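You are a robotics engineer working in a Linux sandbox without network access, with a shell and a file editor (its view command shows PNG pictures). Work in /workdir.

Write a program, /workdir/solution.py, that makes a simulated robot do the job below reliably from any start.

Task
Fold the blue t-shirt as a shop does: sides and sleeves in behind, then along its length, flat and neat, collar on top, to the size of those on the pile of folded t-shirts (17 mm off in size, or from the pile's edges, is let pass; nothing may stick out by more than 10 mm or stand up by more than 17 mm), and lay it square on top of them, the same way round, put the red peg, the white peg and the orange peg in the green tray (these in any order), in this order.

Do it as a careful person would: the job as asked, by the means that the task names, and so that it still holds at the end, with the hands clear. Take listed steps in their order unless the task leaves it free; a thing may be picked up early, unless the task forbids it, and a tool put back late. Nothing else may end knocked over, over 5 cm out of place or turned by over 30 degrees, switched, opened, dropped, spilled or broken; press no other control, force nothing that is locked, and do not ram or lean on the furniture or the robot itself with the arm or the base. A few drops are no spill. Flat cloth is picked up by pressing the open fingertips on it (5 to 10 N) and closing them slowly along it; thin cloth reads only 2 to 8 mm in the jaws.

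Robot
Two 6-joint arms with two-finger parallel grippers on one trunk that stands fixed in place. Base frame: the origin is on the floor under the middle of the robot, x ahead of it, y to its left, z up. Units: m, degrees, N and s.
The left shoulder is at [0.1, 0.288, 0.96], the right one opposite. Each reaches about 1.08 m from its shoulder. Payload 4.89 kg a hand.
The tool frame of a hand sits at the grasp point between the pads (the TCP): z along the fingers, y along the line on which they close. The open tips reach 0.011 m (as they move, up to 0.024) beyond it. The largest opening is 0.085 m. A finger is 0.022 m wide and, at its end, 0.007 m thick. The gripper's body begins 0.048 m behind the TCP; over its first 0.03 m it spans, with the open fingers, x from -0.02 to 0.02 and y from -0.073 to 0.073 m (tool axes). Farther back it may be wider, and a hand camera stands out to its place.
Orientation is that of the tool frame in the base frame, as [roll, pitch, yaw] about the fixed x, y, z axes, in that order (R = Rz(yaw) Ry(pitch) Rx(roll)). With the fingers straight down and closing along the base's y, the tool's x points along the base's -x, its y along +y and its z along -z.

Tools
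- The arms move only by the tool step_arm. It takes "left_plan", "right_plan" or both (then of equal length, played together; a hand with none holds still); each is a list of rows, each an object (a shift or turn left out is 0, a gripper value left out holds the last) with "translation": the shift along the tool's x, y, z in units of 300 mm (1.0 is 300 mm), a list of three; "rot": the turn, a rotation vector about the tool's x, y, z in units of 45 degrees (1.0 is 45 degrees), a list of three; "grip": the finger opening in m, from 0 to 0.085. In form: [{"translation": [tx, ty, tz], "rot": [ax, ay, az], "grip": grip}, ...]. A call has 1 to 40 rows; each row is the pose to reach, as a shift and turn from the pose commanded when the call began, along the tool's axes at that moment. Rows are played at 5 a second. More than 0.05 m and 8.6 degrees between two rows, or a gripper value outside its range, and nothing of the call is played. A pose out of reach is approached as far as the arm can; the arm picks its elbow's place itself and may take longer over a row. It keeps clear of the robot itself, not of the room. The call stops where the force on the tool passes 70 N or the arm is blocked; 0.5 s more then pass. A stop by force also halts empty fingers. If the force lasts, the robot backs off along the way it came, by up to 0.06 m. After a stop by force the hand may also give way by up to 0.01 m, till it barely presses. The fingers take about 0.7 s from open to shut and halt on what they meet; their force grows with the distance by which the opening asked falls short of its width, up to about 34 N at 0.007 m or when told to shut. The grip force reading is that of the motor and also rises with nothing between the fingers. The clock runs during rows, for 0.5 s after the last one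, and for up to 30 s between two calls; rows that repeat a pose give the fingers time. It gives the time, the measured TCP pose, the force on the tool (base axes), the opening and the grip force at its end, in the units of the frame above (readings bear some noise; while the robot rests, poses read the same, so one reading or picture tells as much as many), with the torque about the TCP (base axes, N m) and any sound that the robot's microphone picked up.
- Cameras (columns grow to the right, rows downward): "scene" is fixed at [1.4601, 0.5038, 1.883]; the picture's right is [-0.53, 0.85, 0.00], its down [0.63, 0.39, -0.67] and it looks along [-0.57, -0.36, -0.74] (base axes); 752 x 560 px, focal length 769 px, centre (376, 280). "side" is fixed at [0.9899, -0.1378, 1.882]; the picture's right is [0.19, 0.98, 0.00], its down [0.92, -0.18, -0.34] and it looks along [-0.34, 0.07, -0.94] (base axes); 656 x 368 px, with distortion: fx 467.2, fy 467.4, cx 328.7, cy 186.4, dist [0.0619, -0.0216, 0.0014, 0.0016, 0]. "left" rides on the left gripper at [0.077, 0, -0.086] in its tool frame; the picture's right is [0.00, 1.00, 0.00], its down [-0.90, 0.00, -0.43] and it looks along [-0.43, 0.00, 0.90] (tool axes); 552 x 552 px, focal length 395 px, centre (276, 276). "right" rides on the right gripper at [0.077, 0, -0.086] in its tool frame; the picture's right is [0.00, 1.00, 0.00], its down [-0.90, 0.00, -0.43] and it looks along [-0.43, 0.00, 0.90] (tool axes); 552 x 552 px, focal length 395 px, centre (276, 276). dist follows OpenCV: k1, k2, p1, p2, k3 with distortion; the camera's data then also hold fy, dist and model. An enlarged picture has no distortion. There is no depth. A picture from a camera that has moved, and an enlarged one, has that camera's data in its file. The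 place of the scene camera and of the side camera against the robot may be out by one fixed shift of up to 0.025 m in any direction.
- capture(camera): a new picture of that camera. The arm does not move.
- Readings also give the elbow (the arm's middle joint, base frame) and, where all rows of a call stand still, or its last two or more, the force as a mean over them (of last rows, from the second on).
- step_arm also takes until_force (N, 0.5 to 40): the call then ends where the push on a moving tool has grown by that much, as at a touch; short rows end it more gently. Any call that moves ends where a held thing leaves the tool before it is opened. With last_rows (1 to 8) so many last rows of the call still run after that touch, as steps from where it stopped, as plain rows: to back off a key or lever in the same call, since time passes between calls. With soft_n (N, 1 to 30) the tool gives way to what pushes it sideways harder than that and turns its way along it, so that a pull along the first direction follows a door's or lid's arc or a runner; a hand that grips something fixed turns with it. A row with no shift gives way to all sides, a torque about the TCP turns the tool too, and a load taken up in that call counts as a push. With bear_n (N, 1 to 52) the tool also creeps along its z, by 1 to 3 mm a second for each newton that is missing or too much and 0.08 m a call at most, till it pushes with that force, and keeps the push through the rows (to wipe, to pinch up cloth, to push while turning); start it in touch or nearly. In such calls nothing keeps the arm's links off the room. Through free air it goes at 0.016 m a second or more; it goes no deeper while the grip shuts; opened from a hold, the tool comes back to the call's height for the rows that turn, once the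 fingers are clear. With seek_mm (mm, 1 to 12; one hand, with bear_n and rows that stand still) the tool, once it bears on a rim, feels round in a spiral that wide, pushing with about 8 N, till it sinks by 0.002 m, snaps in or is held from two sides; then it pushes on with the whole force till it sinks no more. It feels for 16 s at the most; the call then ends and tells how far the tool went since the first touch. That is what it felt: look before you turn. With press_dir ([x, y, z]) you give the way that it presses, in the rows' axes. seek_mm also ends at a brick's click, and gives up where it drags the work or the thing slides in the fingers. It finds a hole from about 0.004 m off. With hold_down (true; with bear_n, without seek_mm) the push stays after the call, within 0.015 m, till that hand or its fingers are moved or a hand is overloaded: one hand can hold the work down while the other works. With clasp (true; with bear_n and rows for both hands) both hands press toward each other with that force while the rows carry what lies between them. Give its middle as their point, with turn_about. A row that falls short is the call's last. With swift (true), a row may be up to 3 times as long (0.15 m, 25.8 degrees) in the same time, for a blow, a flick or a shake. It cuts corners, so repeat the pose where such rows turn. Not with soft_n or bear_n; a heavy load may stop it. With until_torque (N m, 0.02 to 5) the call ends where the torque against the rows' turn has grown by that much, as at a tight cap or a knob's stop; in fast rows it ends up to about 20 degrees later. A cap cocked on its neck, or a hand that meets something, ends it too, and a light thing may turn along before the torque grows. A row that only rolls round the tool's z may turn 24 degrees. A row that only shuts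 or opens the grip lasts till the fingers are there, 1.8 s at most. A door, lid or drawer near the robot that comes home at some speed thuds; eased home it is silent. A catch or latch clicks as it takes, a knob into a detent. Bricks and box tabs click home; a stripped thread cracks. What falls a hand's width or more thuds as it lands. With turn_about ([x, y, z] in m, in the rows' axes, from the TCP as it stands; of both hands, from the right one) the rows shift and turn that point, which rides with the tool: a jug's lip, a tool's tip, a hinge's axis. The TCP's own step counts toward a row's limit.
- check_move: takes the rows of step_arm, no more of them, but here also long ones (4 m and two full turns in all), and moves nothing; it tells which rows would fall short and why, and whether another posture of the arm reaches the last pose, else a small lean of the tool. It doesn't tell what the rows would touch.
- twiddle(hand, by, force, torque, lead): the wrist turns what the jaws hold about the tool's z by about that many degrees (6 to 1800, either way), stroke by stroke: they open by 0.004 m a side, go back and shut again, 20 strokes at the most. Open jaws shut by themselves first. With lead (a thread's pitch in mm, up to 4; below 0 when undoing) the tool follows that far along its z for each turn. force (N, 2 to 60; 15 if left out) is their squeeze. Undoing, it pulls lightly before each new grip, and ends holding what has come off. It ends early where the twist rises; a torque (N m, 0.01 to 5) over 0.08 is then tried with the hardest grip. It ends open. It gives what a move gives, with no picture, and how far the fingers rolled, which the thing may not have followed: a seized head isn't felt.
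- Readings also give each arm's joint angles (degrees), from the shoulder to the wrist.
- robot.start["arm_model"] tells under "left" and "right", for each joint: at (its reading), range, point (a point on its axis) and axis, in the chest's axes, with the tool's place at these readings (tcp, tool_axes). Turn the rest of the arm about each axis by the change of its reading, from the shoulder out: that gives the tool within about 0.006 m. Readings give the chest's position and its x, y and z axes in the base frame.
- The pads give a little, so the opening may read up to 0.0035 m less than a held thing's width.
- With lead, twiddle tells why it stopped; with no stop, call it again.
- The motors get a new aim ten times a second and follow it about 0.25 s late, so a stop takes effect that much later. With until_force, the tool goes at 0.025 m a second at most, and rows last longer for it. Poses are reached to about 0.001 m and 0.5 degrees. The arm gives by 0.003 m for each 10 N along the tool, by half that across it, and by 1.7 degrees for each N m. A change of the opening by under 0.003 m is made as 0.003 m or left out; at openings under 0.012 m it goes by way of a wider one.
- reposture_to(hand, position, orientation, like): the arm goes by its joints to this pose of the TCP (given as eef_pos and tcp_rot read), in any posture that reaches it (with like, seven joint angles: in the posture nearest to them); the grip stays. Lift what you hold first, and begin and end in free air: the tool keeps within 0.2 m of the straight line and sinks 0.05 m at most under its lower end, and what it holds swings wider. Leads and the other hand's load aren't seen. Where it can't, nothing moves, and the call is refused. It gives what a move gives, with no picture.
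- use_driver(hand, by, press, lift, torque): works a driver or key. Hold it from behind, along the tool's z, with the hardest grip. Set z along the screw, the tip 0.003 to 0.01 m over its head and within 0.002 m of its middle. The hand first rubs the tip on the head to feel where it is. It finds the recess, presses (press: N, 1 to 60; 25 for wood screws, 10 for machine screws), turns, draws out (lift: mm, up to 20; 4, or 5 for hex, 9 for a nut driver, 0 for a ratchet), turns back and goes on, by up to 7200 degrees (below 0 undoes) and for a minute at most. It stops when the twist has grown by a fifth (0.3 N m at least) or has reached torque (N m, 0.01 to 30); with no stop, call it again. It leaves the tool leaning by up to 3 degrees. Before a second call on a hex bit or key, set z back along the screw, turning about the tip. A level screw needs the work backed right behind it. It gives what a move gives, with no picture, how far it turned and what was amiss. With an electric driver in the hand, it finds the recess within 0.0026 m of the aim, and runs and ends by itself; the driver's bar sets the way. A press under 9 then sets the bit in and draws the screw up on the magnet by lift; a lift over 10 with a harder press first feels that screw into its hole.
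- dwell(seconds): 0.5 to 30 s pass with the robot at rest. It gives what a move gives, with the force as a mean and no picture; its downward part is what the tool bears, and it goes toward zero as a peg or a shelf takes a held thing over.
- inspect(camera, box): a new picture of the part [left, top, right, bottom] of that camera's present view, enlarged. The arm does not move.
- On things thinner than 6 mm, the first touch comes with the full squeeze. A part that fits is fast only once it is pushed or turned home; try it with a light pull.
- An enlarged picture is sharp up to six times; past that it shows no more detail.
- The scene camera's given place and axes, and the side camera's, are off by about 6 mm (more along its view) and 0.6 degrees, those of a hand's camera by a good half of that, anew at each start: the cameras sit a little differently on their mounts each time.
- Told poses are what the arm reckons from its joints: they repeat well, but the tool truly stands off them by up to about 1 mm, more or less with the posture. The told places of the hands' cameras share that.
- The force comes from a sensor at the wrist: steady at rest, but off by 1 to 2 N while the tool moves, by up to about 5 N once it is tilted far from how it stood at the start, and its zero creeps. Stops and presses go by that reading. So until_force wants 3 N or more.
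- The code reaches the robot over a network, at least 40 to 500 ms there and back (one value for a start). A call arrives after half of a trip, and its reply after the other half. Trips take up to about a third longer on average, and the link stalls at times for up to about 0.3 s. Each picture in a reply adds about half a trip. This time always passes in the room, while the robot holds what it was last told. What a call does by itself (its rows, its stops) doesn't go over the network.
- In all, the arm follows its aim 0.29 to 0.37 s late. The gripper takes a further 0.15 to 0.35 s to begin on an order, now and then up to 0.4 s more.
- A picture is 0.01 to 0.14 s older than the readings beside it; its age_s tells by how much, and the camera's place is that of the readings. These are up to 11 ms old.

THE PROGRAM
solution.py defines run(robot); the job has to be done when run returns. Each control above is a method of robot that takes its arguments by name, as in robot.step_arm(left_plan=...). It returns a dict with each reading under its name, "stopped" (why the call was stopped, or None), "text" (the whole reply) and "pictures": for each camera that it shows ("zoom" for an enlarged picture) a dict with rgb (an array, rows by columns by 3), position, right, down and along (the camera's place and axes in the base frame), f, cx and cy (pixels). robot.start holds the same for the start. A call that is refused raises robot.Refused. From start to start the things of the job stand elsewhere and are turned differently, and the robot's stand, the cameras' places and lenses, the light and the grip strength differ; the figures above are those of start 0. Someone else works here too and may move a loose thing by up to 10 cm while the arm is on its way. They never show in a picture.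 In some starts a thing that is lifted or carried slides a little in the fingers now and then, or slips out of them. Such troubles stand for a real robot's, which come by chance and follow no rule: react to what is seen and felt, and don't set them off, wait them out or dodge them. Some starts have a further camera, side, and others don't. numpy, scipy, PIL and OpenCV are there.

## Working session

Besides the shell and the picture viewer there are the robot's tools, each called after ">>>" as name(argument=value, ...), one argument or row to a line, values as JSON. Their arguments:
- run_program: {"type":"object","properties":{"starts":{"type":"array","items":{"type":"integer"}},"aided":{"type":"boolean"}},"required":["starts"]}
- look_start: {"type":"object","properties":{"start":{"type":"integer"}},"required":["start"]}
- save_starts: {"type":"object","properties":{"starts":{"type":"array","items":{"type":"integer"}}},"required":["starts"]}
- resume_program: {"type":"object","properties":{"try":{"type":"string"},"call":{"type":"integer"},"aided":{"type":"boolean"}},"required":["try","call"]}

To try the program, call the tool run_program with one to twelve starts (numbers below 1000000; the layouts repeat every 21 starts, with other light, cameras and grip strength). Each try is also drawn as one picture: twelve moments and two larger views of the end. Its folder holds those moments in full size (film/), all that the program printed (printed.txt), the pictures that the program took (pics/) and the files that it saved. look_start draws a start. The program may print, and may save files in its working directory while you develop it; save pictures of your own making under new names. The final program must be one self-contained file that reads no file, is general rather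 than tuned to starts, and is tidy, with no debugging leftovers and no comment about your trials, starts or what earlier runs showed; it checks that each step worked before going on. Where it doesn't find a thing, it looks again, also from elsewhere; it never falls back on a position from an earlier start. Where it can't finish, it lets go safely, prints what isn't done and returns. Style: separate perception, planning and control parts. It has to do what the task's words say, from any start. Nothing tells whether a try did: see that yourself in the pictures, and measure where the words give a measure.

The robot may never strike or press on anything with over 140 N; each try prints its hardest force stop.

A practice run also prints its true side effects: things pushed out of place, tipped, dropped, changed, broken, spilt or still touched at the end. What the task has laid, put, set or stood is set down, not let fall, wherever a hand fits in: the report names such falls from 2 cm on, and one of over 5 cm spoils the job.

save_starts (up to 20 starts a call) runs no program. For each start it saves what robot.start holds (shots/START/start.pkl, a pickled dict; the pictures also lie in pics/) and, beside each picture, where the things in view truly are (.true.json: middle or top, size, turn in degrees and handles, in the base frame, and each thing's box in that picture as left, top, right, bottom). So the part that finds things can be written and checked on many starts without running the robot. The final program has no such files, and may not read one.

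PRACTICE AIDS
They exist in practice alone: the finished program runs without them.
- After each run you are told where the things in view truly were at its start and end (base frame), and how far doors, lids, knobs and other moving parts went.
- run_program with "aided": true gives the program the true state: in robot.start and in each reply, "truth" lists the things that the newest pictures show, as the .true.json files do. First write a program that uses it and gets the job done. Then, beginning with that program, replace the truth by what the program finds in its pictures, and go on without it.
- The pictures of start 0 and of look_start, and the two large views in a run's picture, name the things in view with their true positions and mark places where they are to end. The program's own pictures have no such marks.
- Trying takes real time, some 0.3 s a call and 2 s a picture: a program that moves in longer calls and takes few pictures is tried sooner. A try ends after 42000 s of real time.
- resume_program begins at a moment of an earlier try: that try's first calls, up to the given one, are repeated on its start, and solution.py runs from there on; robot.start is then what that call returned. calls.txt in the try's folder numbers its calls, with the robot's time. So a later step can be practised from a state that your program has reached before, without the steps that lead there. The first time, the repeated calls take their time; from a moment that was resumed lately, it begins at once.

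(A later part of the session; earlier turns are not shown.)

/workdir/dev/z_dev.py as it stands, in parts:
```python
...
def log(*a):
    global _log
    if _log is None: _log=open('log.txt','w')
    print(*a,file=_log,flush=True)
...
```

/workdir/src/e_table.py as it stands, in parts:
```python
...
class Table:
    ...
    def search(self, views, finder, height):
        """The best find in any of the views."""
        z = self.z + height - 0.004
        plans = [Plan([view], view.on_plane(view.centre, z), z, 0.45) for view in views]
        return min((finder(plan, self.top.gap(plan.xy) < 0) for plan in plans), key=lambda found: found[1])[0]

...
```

View /workdir/tmp/a.png

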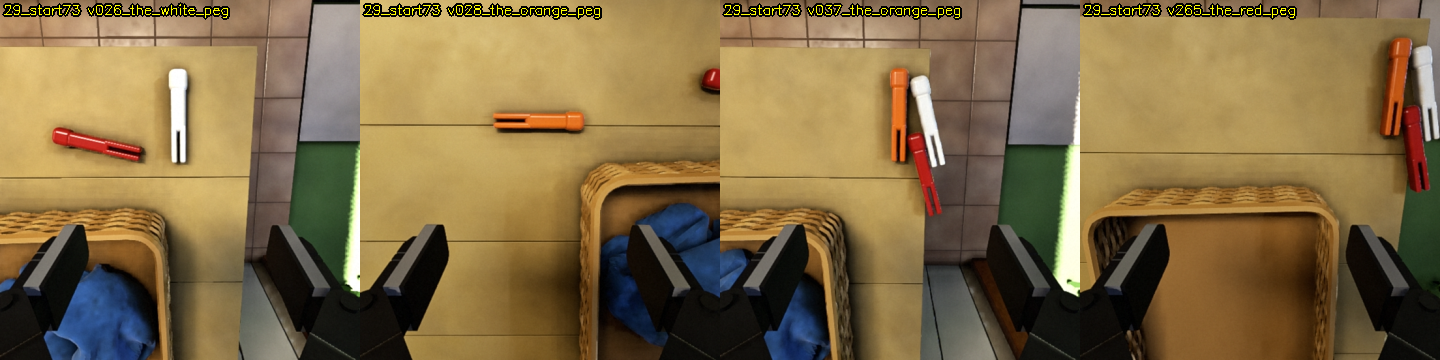

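```bash
cd /workdir && cat > dev/t_sag.py <<'EOF'
"""t_sag.py glob: set-down height minus grasp height of the peg carries"""
import sys,glob,re
for d in sorted(glob.glob(sys.argv[1])):
    out=[]; z0=None; prev=None
    for l in open(d+'/log.txt'):
        m=re.search(r'\| [lr] \[\s*(\S+)\s+(\S+)\s+(\S+)\s*\].* w([0-9.]+)',l)
        if not m: continue
        x,y,z,w=map(float,m.groups())
        held=0.0135<w<0.02
        if held and z0 is None: z0=z
        if held: prev=(y,z)
        if not held and z0 is not None:
            out.append('slip' if w<0.0135 else f"{1000*(prev[1]-z0):.0f}"); z0=None
    print(d[-10:],' '.join(out))
EOF
python dev/t_sag.py "runs/02[89]_*"; sed -n 370,426p runs/029_start69/log.txt | cut -c1-130
```

```text
28_start42 1 0 0 0 0 4 0 4 11
28_start43 slip 0 0 0 0 45 4 4 13
28_start45 0 0 4 -1 4 0 12
28_start46 0 4 4 11
28_start47 0 0 0 4 4 13
28_start51 0 -1 0 -1 4 -1 4 8 slip slip 13
28_start53 0 4 4 10
28_start54 0 -1 -1 slip 4 14
28_start55 0 0 0 5 slip 6 14
28_start56 slip 2 1 5 4 13
28_start59 2 -1 0 5 0 slip 4 slip 14
28_start61 0 0 -1 4 4 13
29_start63 0 0 -1 0 4 0 4 13
29_start65 0 0 0 0 4 0 4 -1 14
29_start67 0 22 -8 0
29_start69 0 1 0 4 4 14
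29_start70 0 1 0 -2 0 5 4 13
29_start71 0 -1 0 4 4 12
29_start73 1 9 1 3 0 4
29_start74 0 4 4 13
29_start78 -1 slip 1 0 5 4 13
29_start79 0 0 0 1 1 3 4 12
29_start81 24 16 -1 3 1
29_start83 0 1 0 3 5 3
   off [ 0.002 -0.002] -1.619484004358867 0.007557678586811473 0.0
#315 t583+2.1 4r R6384 | r [ 0.574 -0.24   0.935] [19 47 17] F[-0.6  0.6  2.9] w0.0848  
#316 PIC right obl
#317 t586+2.6 4r R6387  
#318 t588+2.1 6r R6389 | r [ 0.753 -0.194  1.032] [  0 -12   0] F[-1.6 -1.  -0.8] w0.0848  
#319 PIC right the_pile
   found pile [ 0.704 -0.195] 268.3
   push None None
#320 t598+10.0 1r R6406 | r [ 0.757 -0.195  1.032] [  0 -12   0] F[-1.  -1.  -0.4] w0.0848  
#321 PIC right the_pile
   found pile [ 0.704 -0.195] 268.2
   push None None
#322 t607+9.8 1r R6423 | r [ 0.757 -0.196  1.032] [  0 -12   0] F[-1.2 -0.6  0.1] w0.0848  
#323 PIC right the_pile
   found pile [ 0.704 -0.195] 268.2
   push None None
#324 t617+9.5 1r R6439 | r [ 0.758 -0.195  1.032] [  0 -12   0] F[-2.1 -1.2 -0.3] w0.0848  
#325 PIC right the_pile
   found pile [ 0.704 -0.195] 268.2
   push None None
#326 t627+9.8 1r R6454 | r [ 0.757 -0.196  1.032] [  0 -12   0] F[-1.5 -0.9 -0.2] w0.0848  
#327 PIC right the_pile
   found pile [ 0.703 -0.196] 267.6
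   push None None
#328 t637+10.1 1r R6471 | r [ 0.757 -0.196  1.032] [  0 -12   0] F[-1.3 -0.8 -0.7] w0.0848  
#329 PIC right the_pile
   found pile [ 0.704 -0.196] 267.7
   push None None
#330 t647+10.5 1r R6487 | r [ 0.757 -0.196  1.032] [  0 -12   0] F[-1.1 -0.6 -0.5] w0.0848  
#331 PIC right the_pile
   found pile [ 0.704 -0.196] 267.7
   push None None
#332 t658+10.2 1r R6504 | r [ 0.757 -0.196  1.032] [  0 -12   0] F[-1.3 -1.  -0.4] w0.0848  
#333 PIC right the_pile
   found pile [ 0.704 -0.195] 268.2
   push None None
#334 t667+9.9 1r R6520 | r [ 0.758 -0.195  1.032] [  0 -12   0] F[-1.7 -1.  -0.3] w0.0848  
#335 PIC right the_pile
   found pile [ 0.703 -0.196] 267.7
   push ('right', 90, 0) (array([ 0.962, -0.537]), np.float64(185.16268920898438))
#336 t677+9.8 4r R6534 | r [ 0.58  -0.191  0.841] [-2 10  0] F[-0.8 -1.1  0.3] w0.0848  
#337 t682+4.9 6r R6538 | r [ 0.581 -0.19   0.735] [-2 10  0] F[-0.3 -0.2  0.7] w0.0848  
#338 t691+8.7 40r R6641 | r [ 0.97  -0.329  0.738] [-92   5  -8] F[ 0.1  0.5 -0.2] w0.0848  
#339 t695+3.9 16r R6689 | r [ 0.952 -0.433  0.734] [-85   1 -10] F[ 0.5  0.1 -0.5] w0.0848  
#340 t696+0.9 1r R6692 | r [ 0.951 -0.422  0.734] [-85   1 -10] F[-0.6 -0.9 -1.2] w0.0848  
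#341 t697+1.5 3r R6693 | r [ 0.952 -0.421  0.814] [-85   1 -10] F[ 0.9 -0.9 -0.8] w0.0848  
#342 t699+1.9 6r R6695 | r [ 0.931 -0.526  1.036] [ 0  8 -2] F[-0.5  0.2 -0.9] w0.0848  
#343 PIC right the_pile
   found pile [ 0.947 -0.538] 187.0
   push ('right', 90, 0) (array([ 0.95 , -0.657]), np.float64(164.54576921463013))
#344 t703+4.0 5r R6700 | r [ 0.932 -0.418  0.841] [-83   1 -10] F[-0.5 -0.7 -1.2] w0.0848  
#345 t709+5.8 6r R6704 | r [ 0.932 -0.418  0.735] [-83   1 -10] F[-0.6 -1.1 -0.9] w0.0848  
#346 t712+3.7 15r R6740 | r [ 0.978 -0.558  0.739] [-105    3   -9] F[ 0.  -0.1 -1.2] w0.0848  
#347 t714+1.1 1r R6745 | r [ 0.981 -0.545  0.739] [-105    3   -9] F[-0.3 -0.7 -0.7] w0.0848  
#348 t715+1.3 3r R6746 | r [ 0.982 -0.546  0.819] [-105    3   -9] F[-0.5 -0.5 -0.5] w0.0848  
NOT DONE putting the pile back the pile could not be pushed back
#349 t717+2.5 7r R6748  
```

```bash
cd /workdir && grep -n "found" runs/029_start69/log.txt | head -14 | cut -c1-100; cat dev/t_push.py; for s in 65 70 71 73 74 78 79; do echo "$s: $(grep -c 'push (' runs/029_start$s/log.txt) pushes, $(grep -c 'push None' runs/029_start$s/log.txt) none; home $(grep -m1 'found pile' runs/029_start$s/log.txt | cut -c15-) end $(grep 'found pile' runs/029_start$s/log.txt | tail -1| cut -c15-)"; done
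```

```text
12:   found basket [0.91  0.114] 14
15:   found pile [ 1.002 -0.687] 159.0
21:   found orange peg [0.638 0.073] -63.4
31:   found orange peg [ 0.64  -0.421] 0.0
34:   found white peg [0.648 0.173] -2.2
43:   found white peg [0.648 0.173] -2.1
52:   found white peg [0.648 0.173] -2.1
61:   found white peg [0.648 0.173] -2.1
70:   found white peg [0.648 0.173] -2.2
79:   found white peg [0.649 0.174] 0.0
90:   found white peg [ 0.649 -0.47 ] 0.0
93:   found red peg [0.652 0.254] -88.5
103:   found red peg [ 0.641 -0.515] 0.0
129:   found basket [0.908 0.115] 14
"""offline test of the push planner with noise"""
exec(open('/workdir/dev/tl.py').read())
def log(*a): pass
def truth(n): return json.load(open(glob.glob(f'/workdir/runs/01[45]_start{n}')[0]+'/all.json'))
def one(arg):
    n,seed=arg; rng=np.random.default_rng(seed*100+n)
    T=truth(n); tx,ty=T['peg dish']['top'][:2]; edge=tx-0.1
    yaw=lambda k:T[k].get('yaw',T[k].get('yaw_deg',0))
    top=Box([tx+0.25,ty+0.3875],90,[0.7,1.325]); tray=Box([tx,ty],90,TRAY_SIZE)
    home=Box(T['folded red t-shirt']['centre'],(yaw('folded red t-shirt')+270)%360,PILE_SIZE)
    if seed>1: home=home.moved(home.origin+rng.uniform(-.02,.02,2),180+rng.uniform(-33,33))
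    obs=[tray,Box([edge+0.565,min(ty+0.8+0.15,max(ty+.8,.35),ty+.94)],0,BASKET_SIZE)]+[Box([edge+.07,y],0,PEG_SIZE) for y in (-.39,-.44,-.49) if y>ty+0.11]
    pile=Box([edge+0.13,max(ty+.075+.295,-.05)-.15],268,PILE_SIZE); out=f'{n:2d} home {home.origin-[tx,ty]} {home.angle:.0f} tx{tx}:'; t0=time.time()
    for slack in np.linspace(0.028,0.042,10):
        off,ask=norm(pile.origin-home.origin),wrap(pile.angle-home.angle)
        if off<slack and abs(ask)<650*slack: return out+f' OK {off:.3f} {ask:.0f} t{time.time()-t0:.0f}'
        r=plan_push(pile,home,slack-.004,obs,top,0.742)
        if not r:
            out+=' none' if out.endswith(('none',')')) else f' none({pile.origin-home.origin}{ask:.0f})'
            if off>0.05: break
            continue
        way,route=r; k=min(1,len(route)/12); e=route[-1]
        out+=f' {way[0][0]}{way[1]}{"f" if way[2] else ""}x{len(route)}'
        pile=e.moved(e.origin+rng.normal(0,.003+.007*k,2),e.angle+rng.normal(0,1+2*k))
    return out+f' FAIL {off:.3f} {ask:.0f} t{time.time()-t0:.0f}'
if __name__=='__main__':
    from multiprocessing import Pool
    for r in Pool(2).imap(one,[(n,s) for s in eval(sys.argv[1]) for n in range(20)]): print(r,flush=True)
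65: 2 pushes, 0 none; home [ 0.972 -0.477] 163.8 end [ 0.968 -0.491] 171.9
70: 2 pushes, 0 none; home [ 0.95 -0.6 ] 184.4 end [ 0.951 -0.594] 188.3
71: 2 pushes, 0 none; home [ 0.915 -0.686] 151.4 end [ 0.907 -0.679] 165.5
73: 2 pushes, 0 none; home [ 0.932 -0.29 ] 167.1 end [ 0.926 -0.292] 170.5
74: 1 pushes, 0 none; home [ 0.97  -0.187] 208.8 end [ 0.958 -0.192] 207.6
78: 2 pushes, 0 none; home [ 0.911 -0.698] 164.6 end [ 0.915 -0.696] 166.5
79: 3 pushes, 0 none; home [ 0.91  -0.733] 214.1 end [ 0.913 -0.742] 211.3
```

```bash
cd /workdir && sed -n 225,300p runs/029_start81/log.txt | cut -c1-230; grep -n "70 N\|passes\|blocked" runs/029_start81/log.txt | cut -c1-260 | head
```

```text
#186 t369+1.4 3r R5365 | l [0.637 0.065 0.799] [0 0 0] F[ 0.9  0.2 -1.8] w0.0195  
#187 t372+2.3 3r R5367 | l [0.74  0.039 1.001] [  0 -12   0] F[ 0.2  0.5 -0.7] w0.0853  
#188 PIC left st
#189 t373+1.5 2r R5369 | l [0.74  0.139 1.   ] [  0 -12   0] F[ 0.4  0.2 -0.2] w0.0853  
#190 PIC left st
   relief [0.015 0.023 0.03  0.032 0.032]
#191 t377+4.0 6r R5375 | r [ 0.908 -0.429  1.022] [0 2 0] F[-0.9 -0.5  0.2] w0.0853  
#192 PIC right the_pile
   found pile [ 0.918 -0.431] 206.1
#193 t379+1.8 3r R5378 | r [ 0.914 -0.43   0.812] [-31   0   0] F[-0.2 -0.5  0.7] w0.0853  
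#194 t382+2.7 3r R5381 | r [ 0.917 -0.431  0.772] [-31   0   0] F[ 0.1 -0.5  0.5] w0.0853 stopped in row 3 (right hand): the force on the tool changed by as much as was asked; the commanded pose now l 
#195 t389+7.3 32r R5396 | r [ 0.694 -0.173  0.765] [29  1  0] F[ 8.   0.1 14.8] w0.0863  
#196 t390+1.2 3r R5398 | r [ 0.69  -0.173  0.806] [29  0  0] F[-1.2 -0.3  0.6] w0.0853 stopped in row 3 (right hand): the held thing left the tool; the commanded pose is now the measured one 
#197 t392+1.5 3r R5400 | r [ 0.743 -0.173  1.019] [  0 -12   0] F[ 0.2 -0.7  0.1] w0.0853  
#198 PIC right the_pile
   found pile [ 0.701 -0.179] 263.2
#199 t394+2.6 7r R5403 | l [0.759 0.088 0.995] [  0 -12   1] F[ 0.7 -0.3 -0.2] w0.0853  
#200 PIC left packet
   folded [0.706 0.089] 265.5 [0.183 0.218] out 0.0058 sides [0.091 0.097 0.095 0.093 0.09  0.087 0.085] [-0.094 -0.093 -0.092 -0.09  -0.091 -0.092 -0.093]
#201 t397+2.9 8r R5406 | l [ 0.632 -0.001  0.806] [-4 24 -2] F[-0.1  0.9 -1.1] w0.0499 | r [ 0.761 -0.012  0.803] [-4  0  0] F[-0.9  0.1  0.5] w0.0504  
#202 t400+3.1 3r R5439 | l [ 0.632 -0.002  0.752] [-5 24 -2] F[0.  1.6 3.6] w0.0504 | r [ 0.761 -0.013  0.749] [-4  0  0] F[0.4 0.2 4.6] w0.0504  
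#203 t401+1.0 1r R5462 | l [ 0.632 -0.002  0.751] [-5 24 -1] F[-0.9  2.7  9.9] w0.0507 | r [ 0.761 -0.011  0.747] [-4  0  1] F[-1.   0.4 10.7] w0.0512  
#204 t402+1.0 1r R5484 | l [ 0.632 -0.002  0.751] [-5 24 -1] F[-0.8  2.2  9.1] w0.0507  
#205 t408+5.9 1r R5603 | l [ 0.632 -0.002  0.753] [-4 24 -2] F[ 0.1  2.1 12.1] w0.0075 | r [ 0.762 -0.012  0.751] [-4  0  0] F[-2.   0.4 15.6] w0.0075  
#206 t414+5.4 23r R5709 | l [ 0.623 -0.259  0.81 ] [-7 28 28] F[ 0.9  1.7 -2.2] w0.0068 | r [ 0.753 -0.275  0.812] [-7  3 30] F[0.7 2.  0.6] w0.0073  
#207 t415+1.4 3r R5735 | l [ 0.623 -0.259  0.813] [-7 28 28] F[ 0.5  1.7 -1.7] w0.0252 | r [ 0.753 -0.275  0.815] [-7  3 30] F[0.8 1.3 0.5] w0.0252  
#208 t417+2.3 7r R5761 | l [ 0.616 -0.309  0.841] [-7 25  6] F[ 0.1  1.3 -2. ] w0.0247 | r [ 0.746 -0.325  0.839] [-7  1  9] F[-1.   0.2  0.3] w0.0252  
#209 t420+3.1 11r R5763  
#211 ZOOM on None
   PILE []
#212 t423+2.6 5r R5767 | r [ 0.734 -0.229  1.042] [  0 -12   0] F[0.  0.1 0.5] w0.0853  
#213 PIC right st
#214 t425+2.4 2r R5770 | r [ 0.734 -0.13   1.043] [  0 -12   0] F[ 0.4 -0.7  0.5] w0.0853  
#215 PIC right st
   relief [0.017 0.025 0.034 0.036 0.054]
#216 t429+3.7 1r R5775 | r [ 0.754 -0.179  1.038] [  0 -12   0] F[-0.2 -0.5  0.2] w0.0853  
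#217 PIC right pile
   folded [ 0.699 -0.183] 264.1 [0.185 0.217] out 0.0103 sides [0.103 0.102 0.098 0.094 0.091 0.089 0.086] [-0.095 -0.094 -0.094 -0.09  -0.089 -0.089 -0.089]
#218 t431+2.2 4r R5777 | r [ 0.577 -0.226  0.935] [21 47 17] F[-0.7  3.2  0.5] w0.0853  
#219 PIC right obl
TROUBLE Trouble('the t-shirt is not folded neatly to size') ['check_stack', 'check_stack', 'see_folded']
#220 t433+2.2 4r R5779  
#221 t436+3.0 6r R5781 | r [ 0.694 -0.203  1.245] [ 0 -5  3] F[-0.3  0.   0.3] w0.0853  
#222 PIC right obl
#223 t440+3.1 5r R5785 | r [ 0.702 -0.167  0.843] [0 0 0] F[-0.2  0.1  1. ] w0.0504  
#224 t442+3.0 3r R5810 | r [ 0.702 -0.166  0.79 ] [0 0 0] F[-0.3 -1.2  7.3] w0.0507  
#225 t444+1.9 1r R5852 | r [ 0.702 -0.166  0.789] [0 0 0] F[-1.4 -0.2 16.3] w0.0507  
#226 t445+1.0 1r R5876 | r [ 0.702 -0.166  0.789] [0 0 0] F[-0.7 -0.2 12.6] w0.0504  
#227 t446+1.0 1r R5898 | r [ 0.702 -0.167  0.79 ] [0 0 0] F[ 0.  -0.1  9.5] w0.0499  
#228 t452+5.8 1r R6052 | r [ 0.703 -0.166  0.793] [0 0 0] F[ 0.7  0.5 14.8] w0.0073  
#229 t454+2.3 7r R6098 | r [ 0.701 -0.166  1.14 ] [21 48 19] F[-0.7  2.5 -0.9] w0.006  
#230 t456+1.0 1r R6114  
#231 t459+3.9 15r R6169 | r [0.718 0.15  0.8  ] [41 23 20] F[0.1 2.4 0.9] w0.006  
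#232 t461+1.4 3r R6187 | r [0.718 0.151 0.804] [41 23 20] F[0.2 1.9 1.2] w0.0281  
#233 t462+1.0 1r R6195 | r [0.699 0.134 0.833] [41 23 20] F[-0.6  1.5  1. ] w0.0281  
#234 t465+2.8 5r R6197 | r [ 0.754 -0.179  1.018] [  0 -12   0] F[ 0.7 -0.7  0.8] w0.0848  
#235 PIC right the_pile
   found pile [ 0.701 -0.18 ] 263.5
#236 t467+2.0 4r R6200 | r [ 0.701 -0.18   0.814] [49  0  0] F[-0.3  0.3  0.5] w0.0848  
#237 t469+2.7 4r R6202 | r [ 0.701 -0.179  0.772] [49  0  0] F[-0.5  0.1  0.5] w0.0853 stopped in row 4 (right hand): the force on the tool changed by as much as was asked; the commanded pose now l 
#238 t477+7.3 32r R6216 | r [ 0.916 -0.431  0.765] [-8  0  0] F[-10.    2.7  16.2] w0.0863  
#239 t478+1.1 3r R6218 | r [ 0.918 -0.432  0.807] [-8  0  0] F[-0.5 -0.2  0.4] w0.0853 stopped in row 3 (right hand): the held thing left the tool; the commanded pose is now the measured one 
#240 t479+1.4 3r R6220 | r [ 0.91  -0.431  1.024] [0 2 0] F[-0.8  0.4  0.5] w0.0848  
#241 PIC right the_pile
   found pile [ 0.911 -0.424] 205.6
#242 t482+2.7 6r R6223 | l [0.739 0.183 1.205] [-1 -1 -4] F[ 0.5  0.9 -1. ] w0.0853  
#243 PIC left state
   fit [0.691 0.227] -83.6 1 0.29
   fit [0.52  0.265] -37.7 1 0.7
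#244 t485+2.8 6r R6226 | l [0.925 0.118 0.803] [1 0 0] F[-0.2  0.9 -0.9] w0.0403  
#245 t488+3.0 3r R6248 | l [0.925 0.118 0.749] [1 0 0] F[-0.5  0.2  3.4] w0.0403  
#246 t489+1.1 1r R6259 | l [0.925 0.119 0.747] [2 0 1] F[-0.6  1.1  9.2] w0.0411  
#247 t492+3.2 1r R6309 | l [0.926 0.119 0.75 ] [1 0 0] F[ 0.5  2.2 12.3] w0.0065  
#248 t495+3.0 6r R6356 | l [0.878 0.101 1.041] [-21  40 -15] F[ 0.8  1.3 -2.5] w0.006  
#249 t496+1.0 1r R6370  
#250 t499+3.0 11r R6411 | l [ 0.716 -0.002  1.37 ] [-33  59 -38] F[ 2.2  0.1 -3.4] w0.006  
1262:#1019 t1930+1.4 2r R13122 | l [0.647 0.507 0.758] [91  0  0] F[0.3 0.3 0. ] w0.0395 stopped in row 2 (left hand): the force on the tool passed its limit at 70 N (the readings are from after the  
```

```bash
cd /workdir; cp -r src dev/src29; wc -l src/*; cat build.sh final.sh
```

```text
  152 src/a_geo.py
  502 src/b_see.py
  257 src/c_plan.py
  119 src/d_arm.py
  280 src/e_table.py
  470 src/f_shirt.py
   22 src/g_run.py
 1802 total
#!/bin/bash
# build.sh [dev/xN.py ...]
cd /workdir; cat src/*.py dev/z_dev.py "$@" > solution.py; python -m py_compile solution.py
#!/bin/bash
# the file to hand in: src without the development lines
cd /workdir; cat src/*.py | grep -v '#dev$' > solution.py; python -m py_compile solution.py; rm -rf __pycache__
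```

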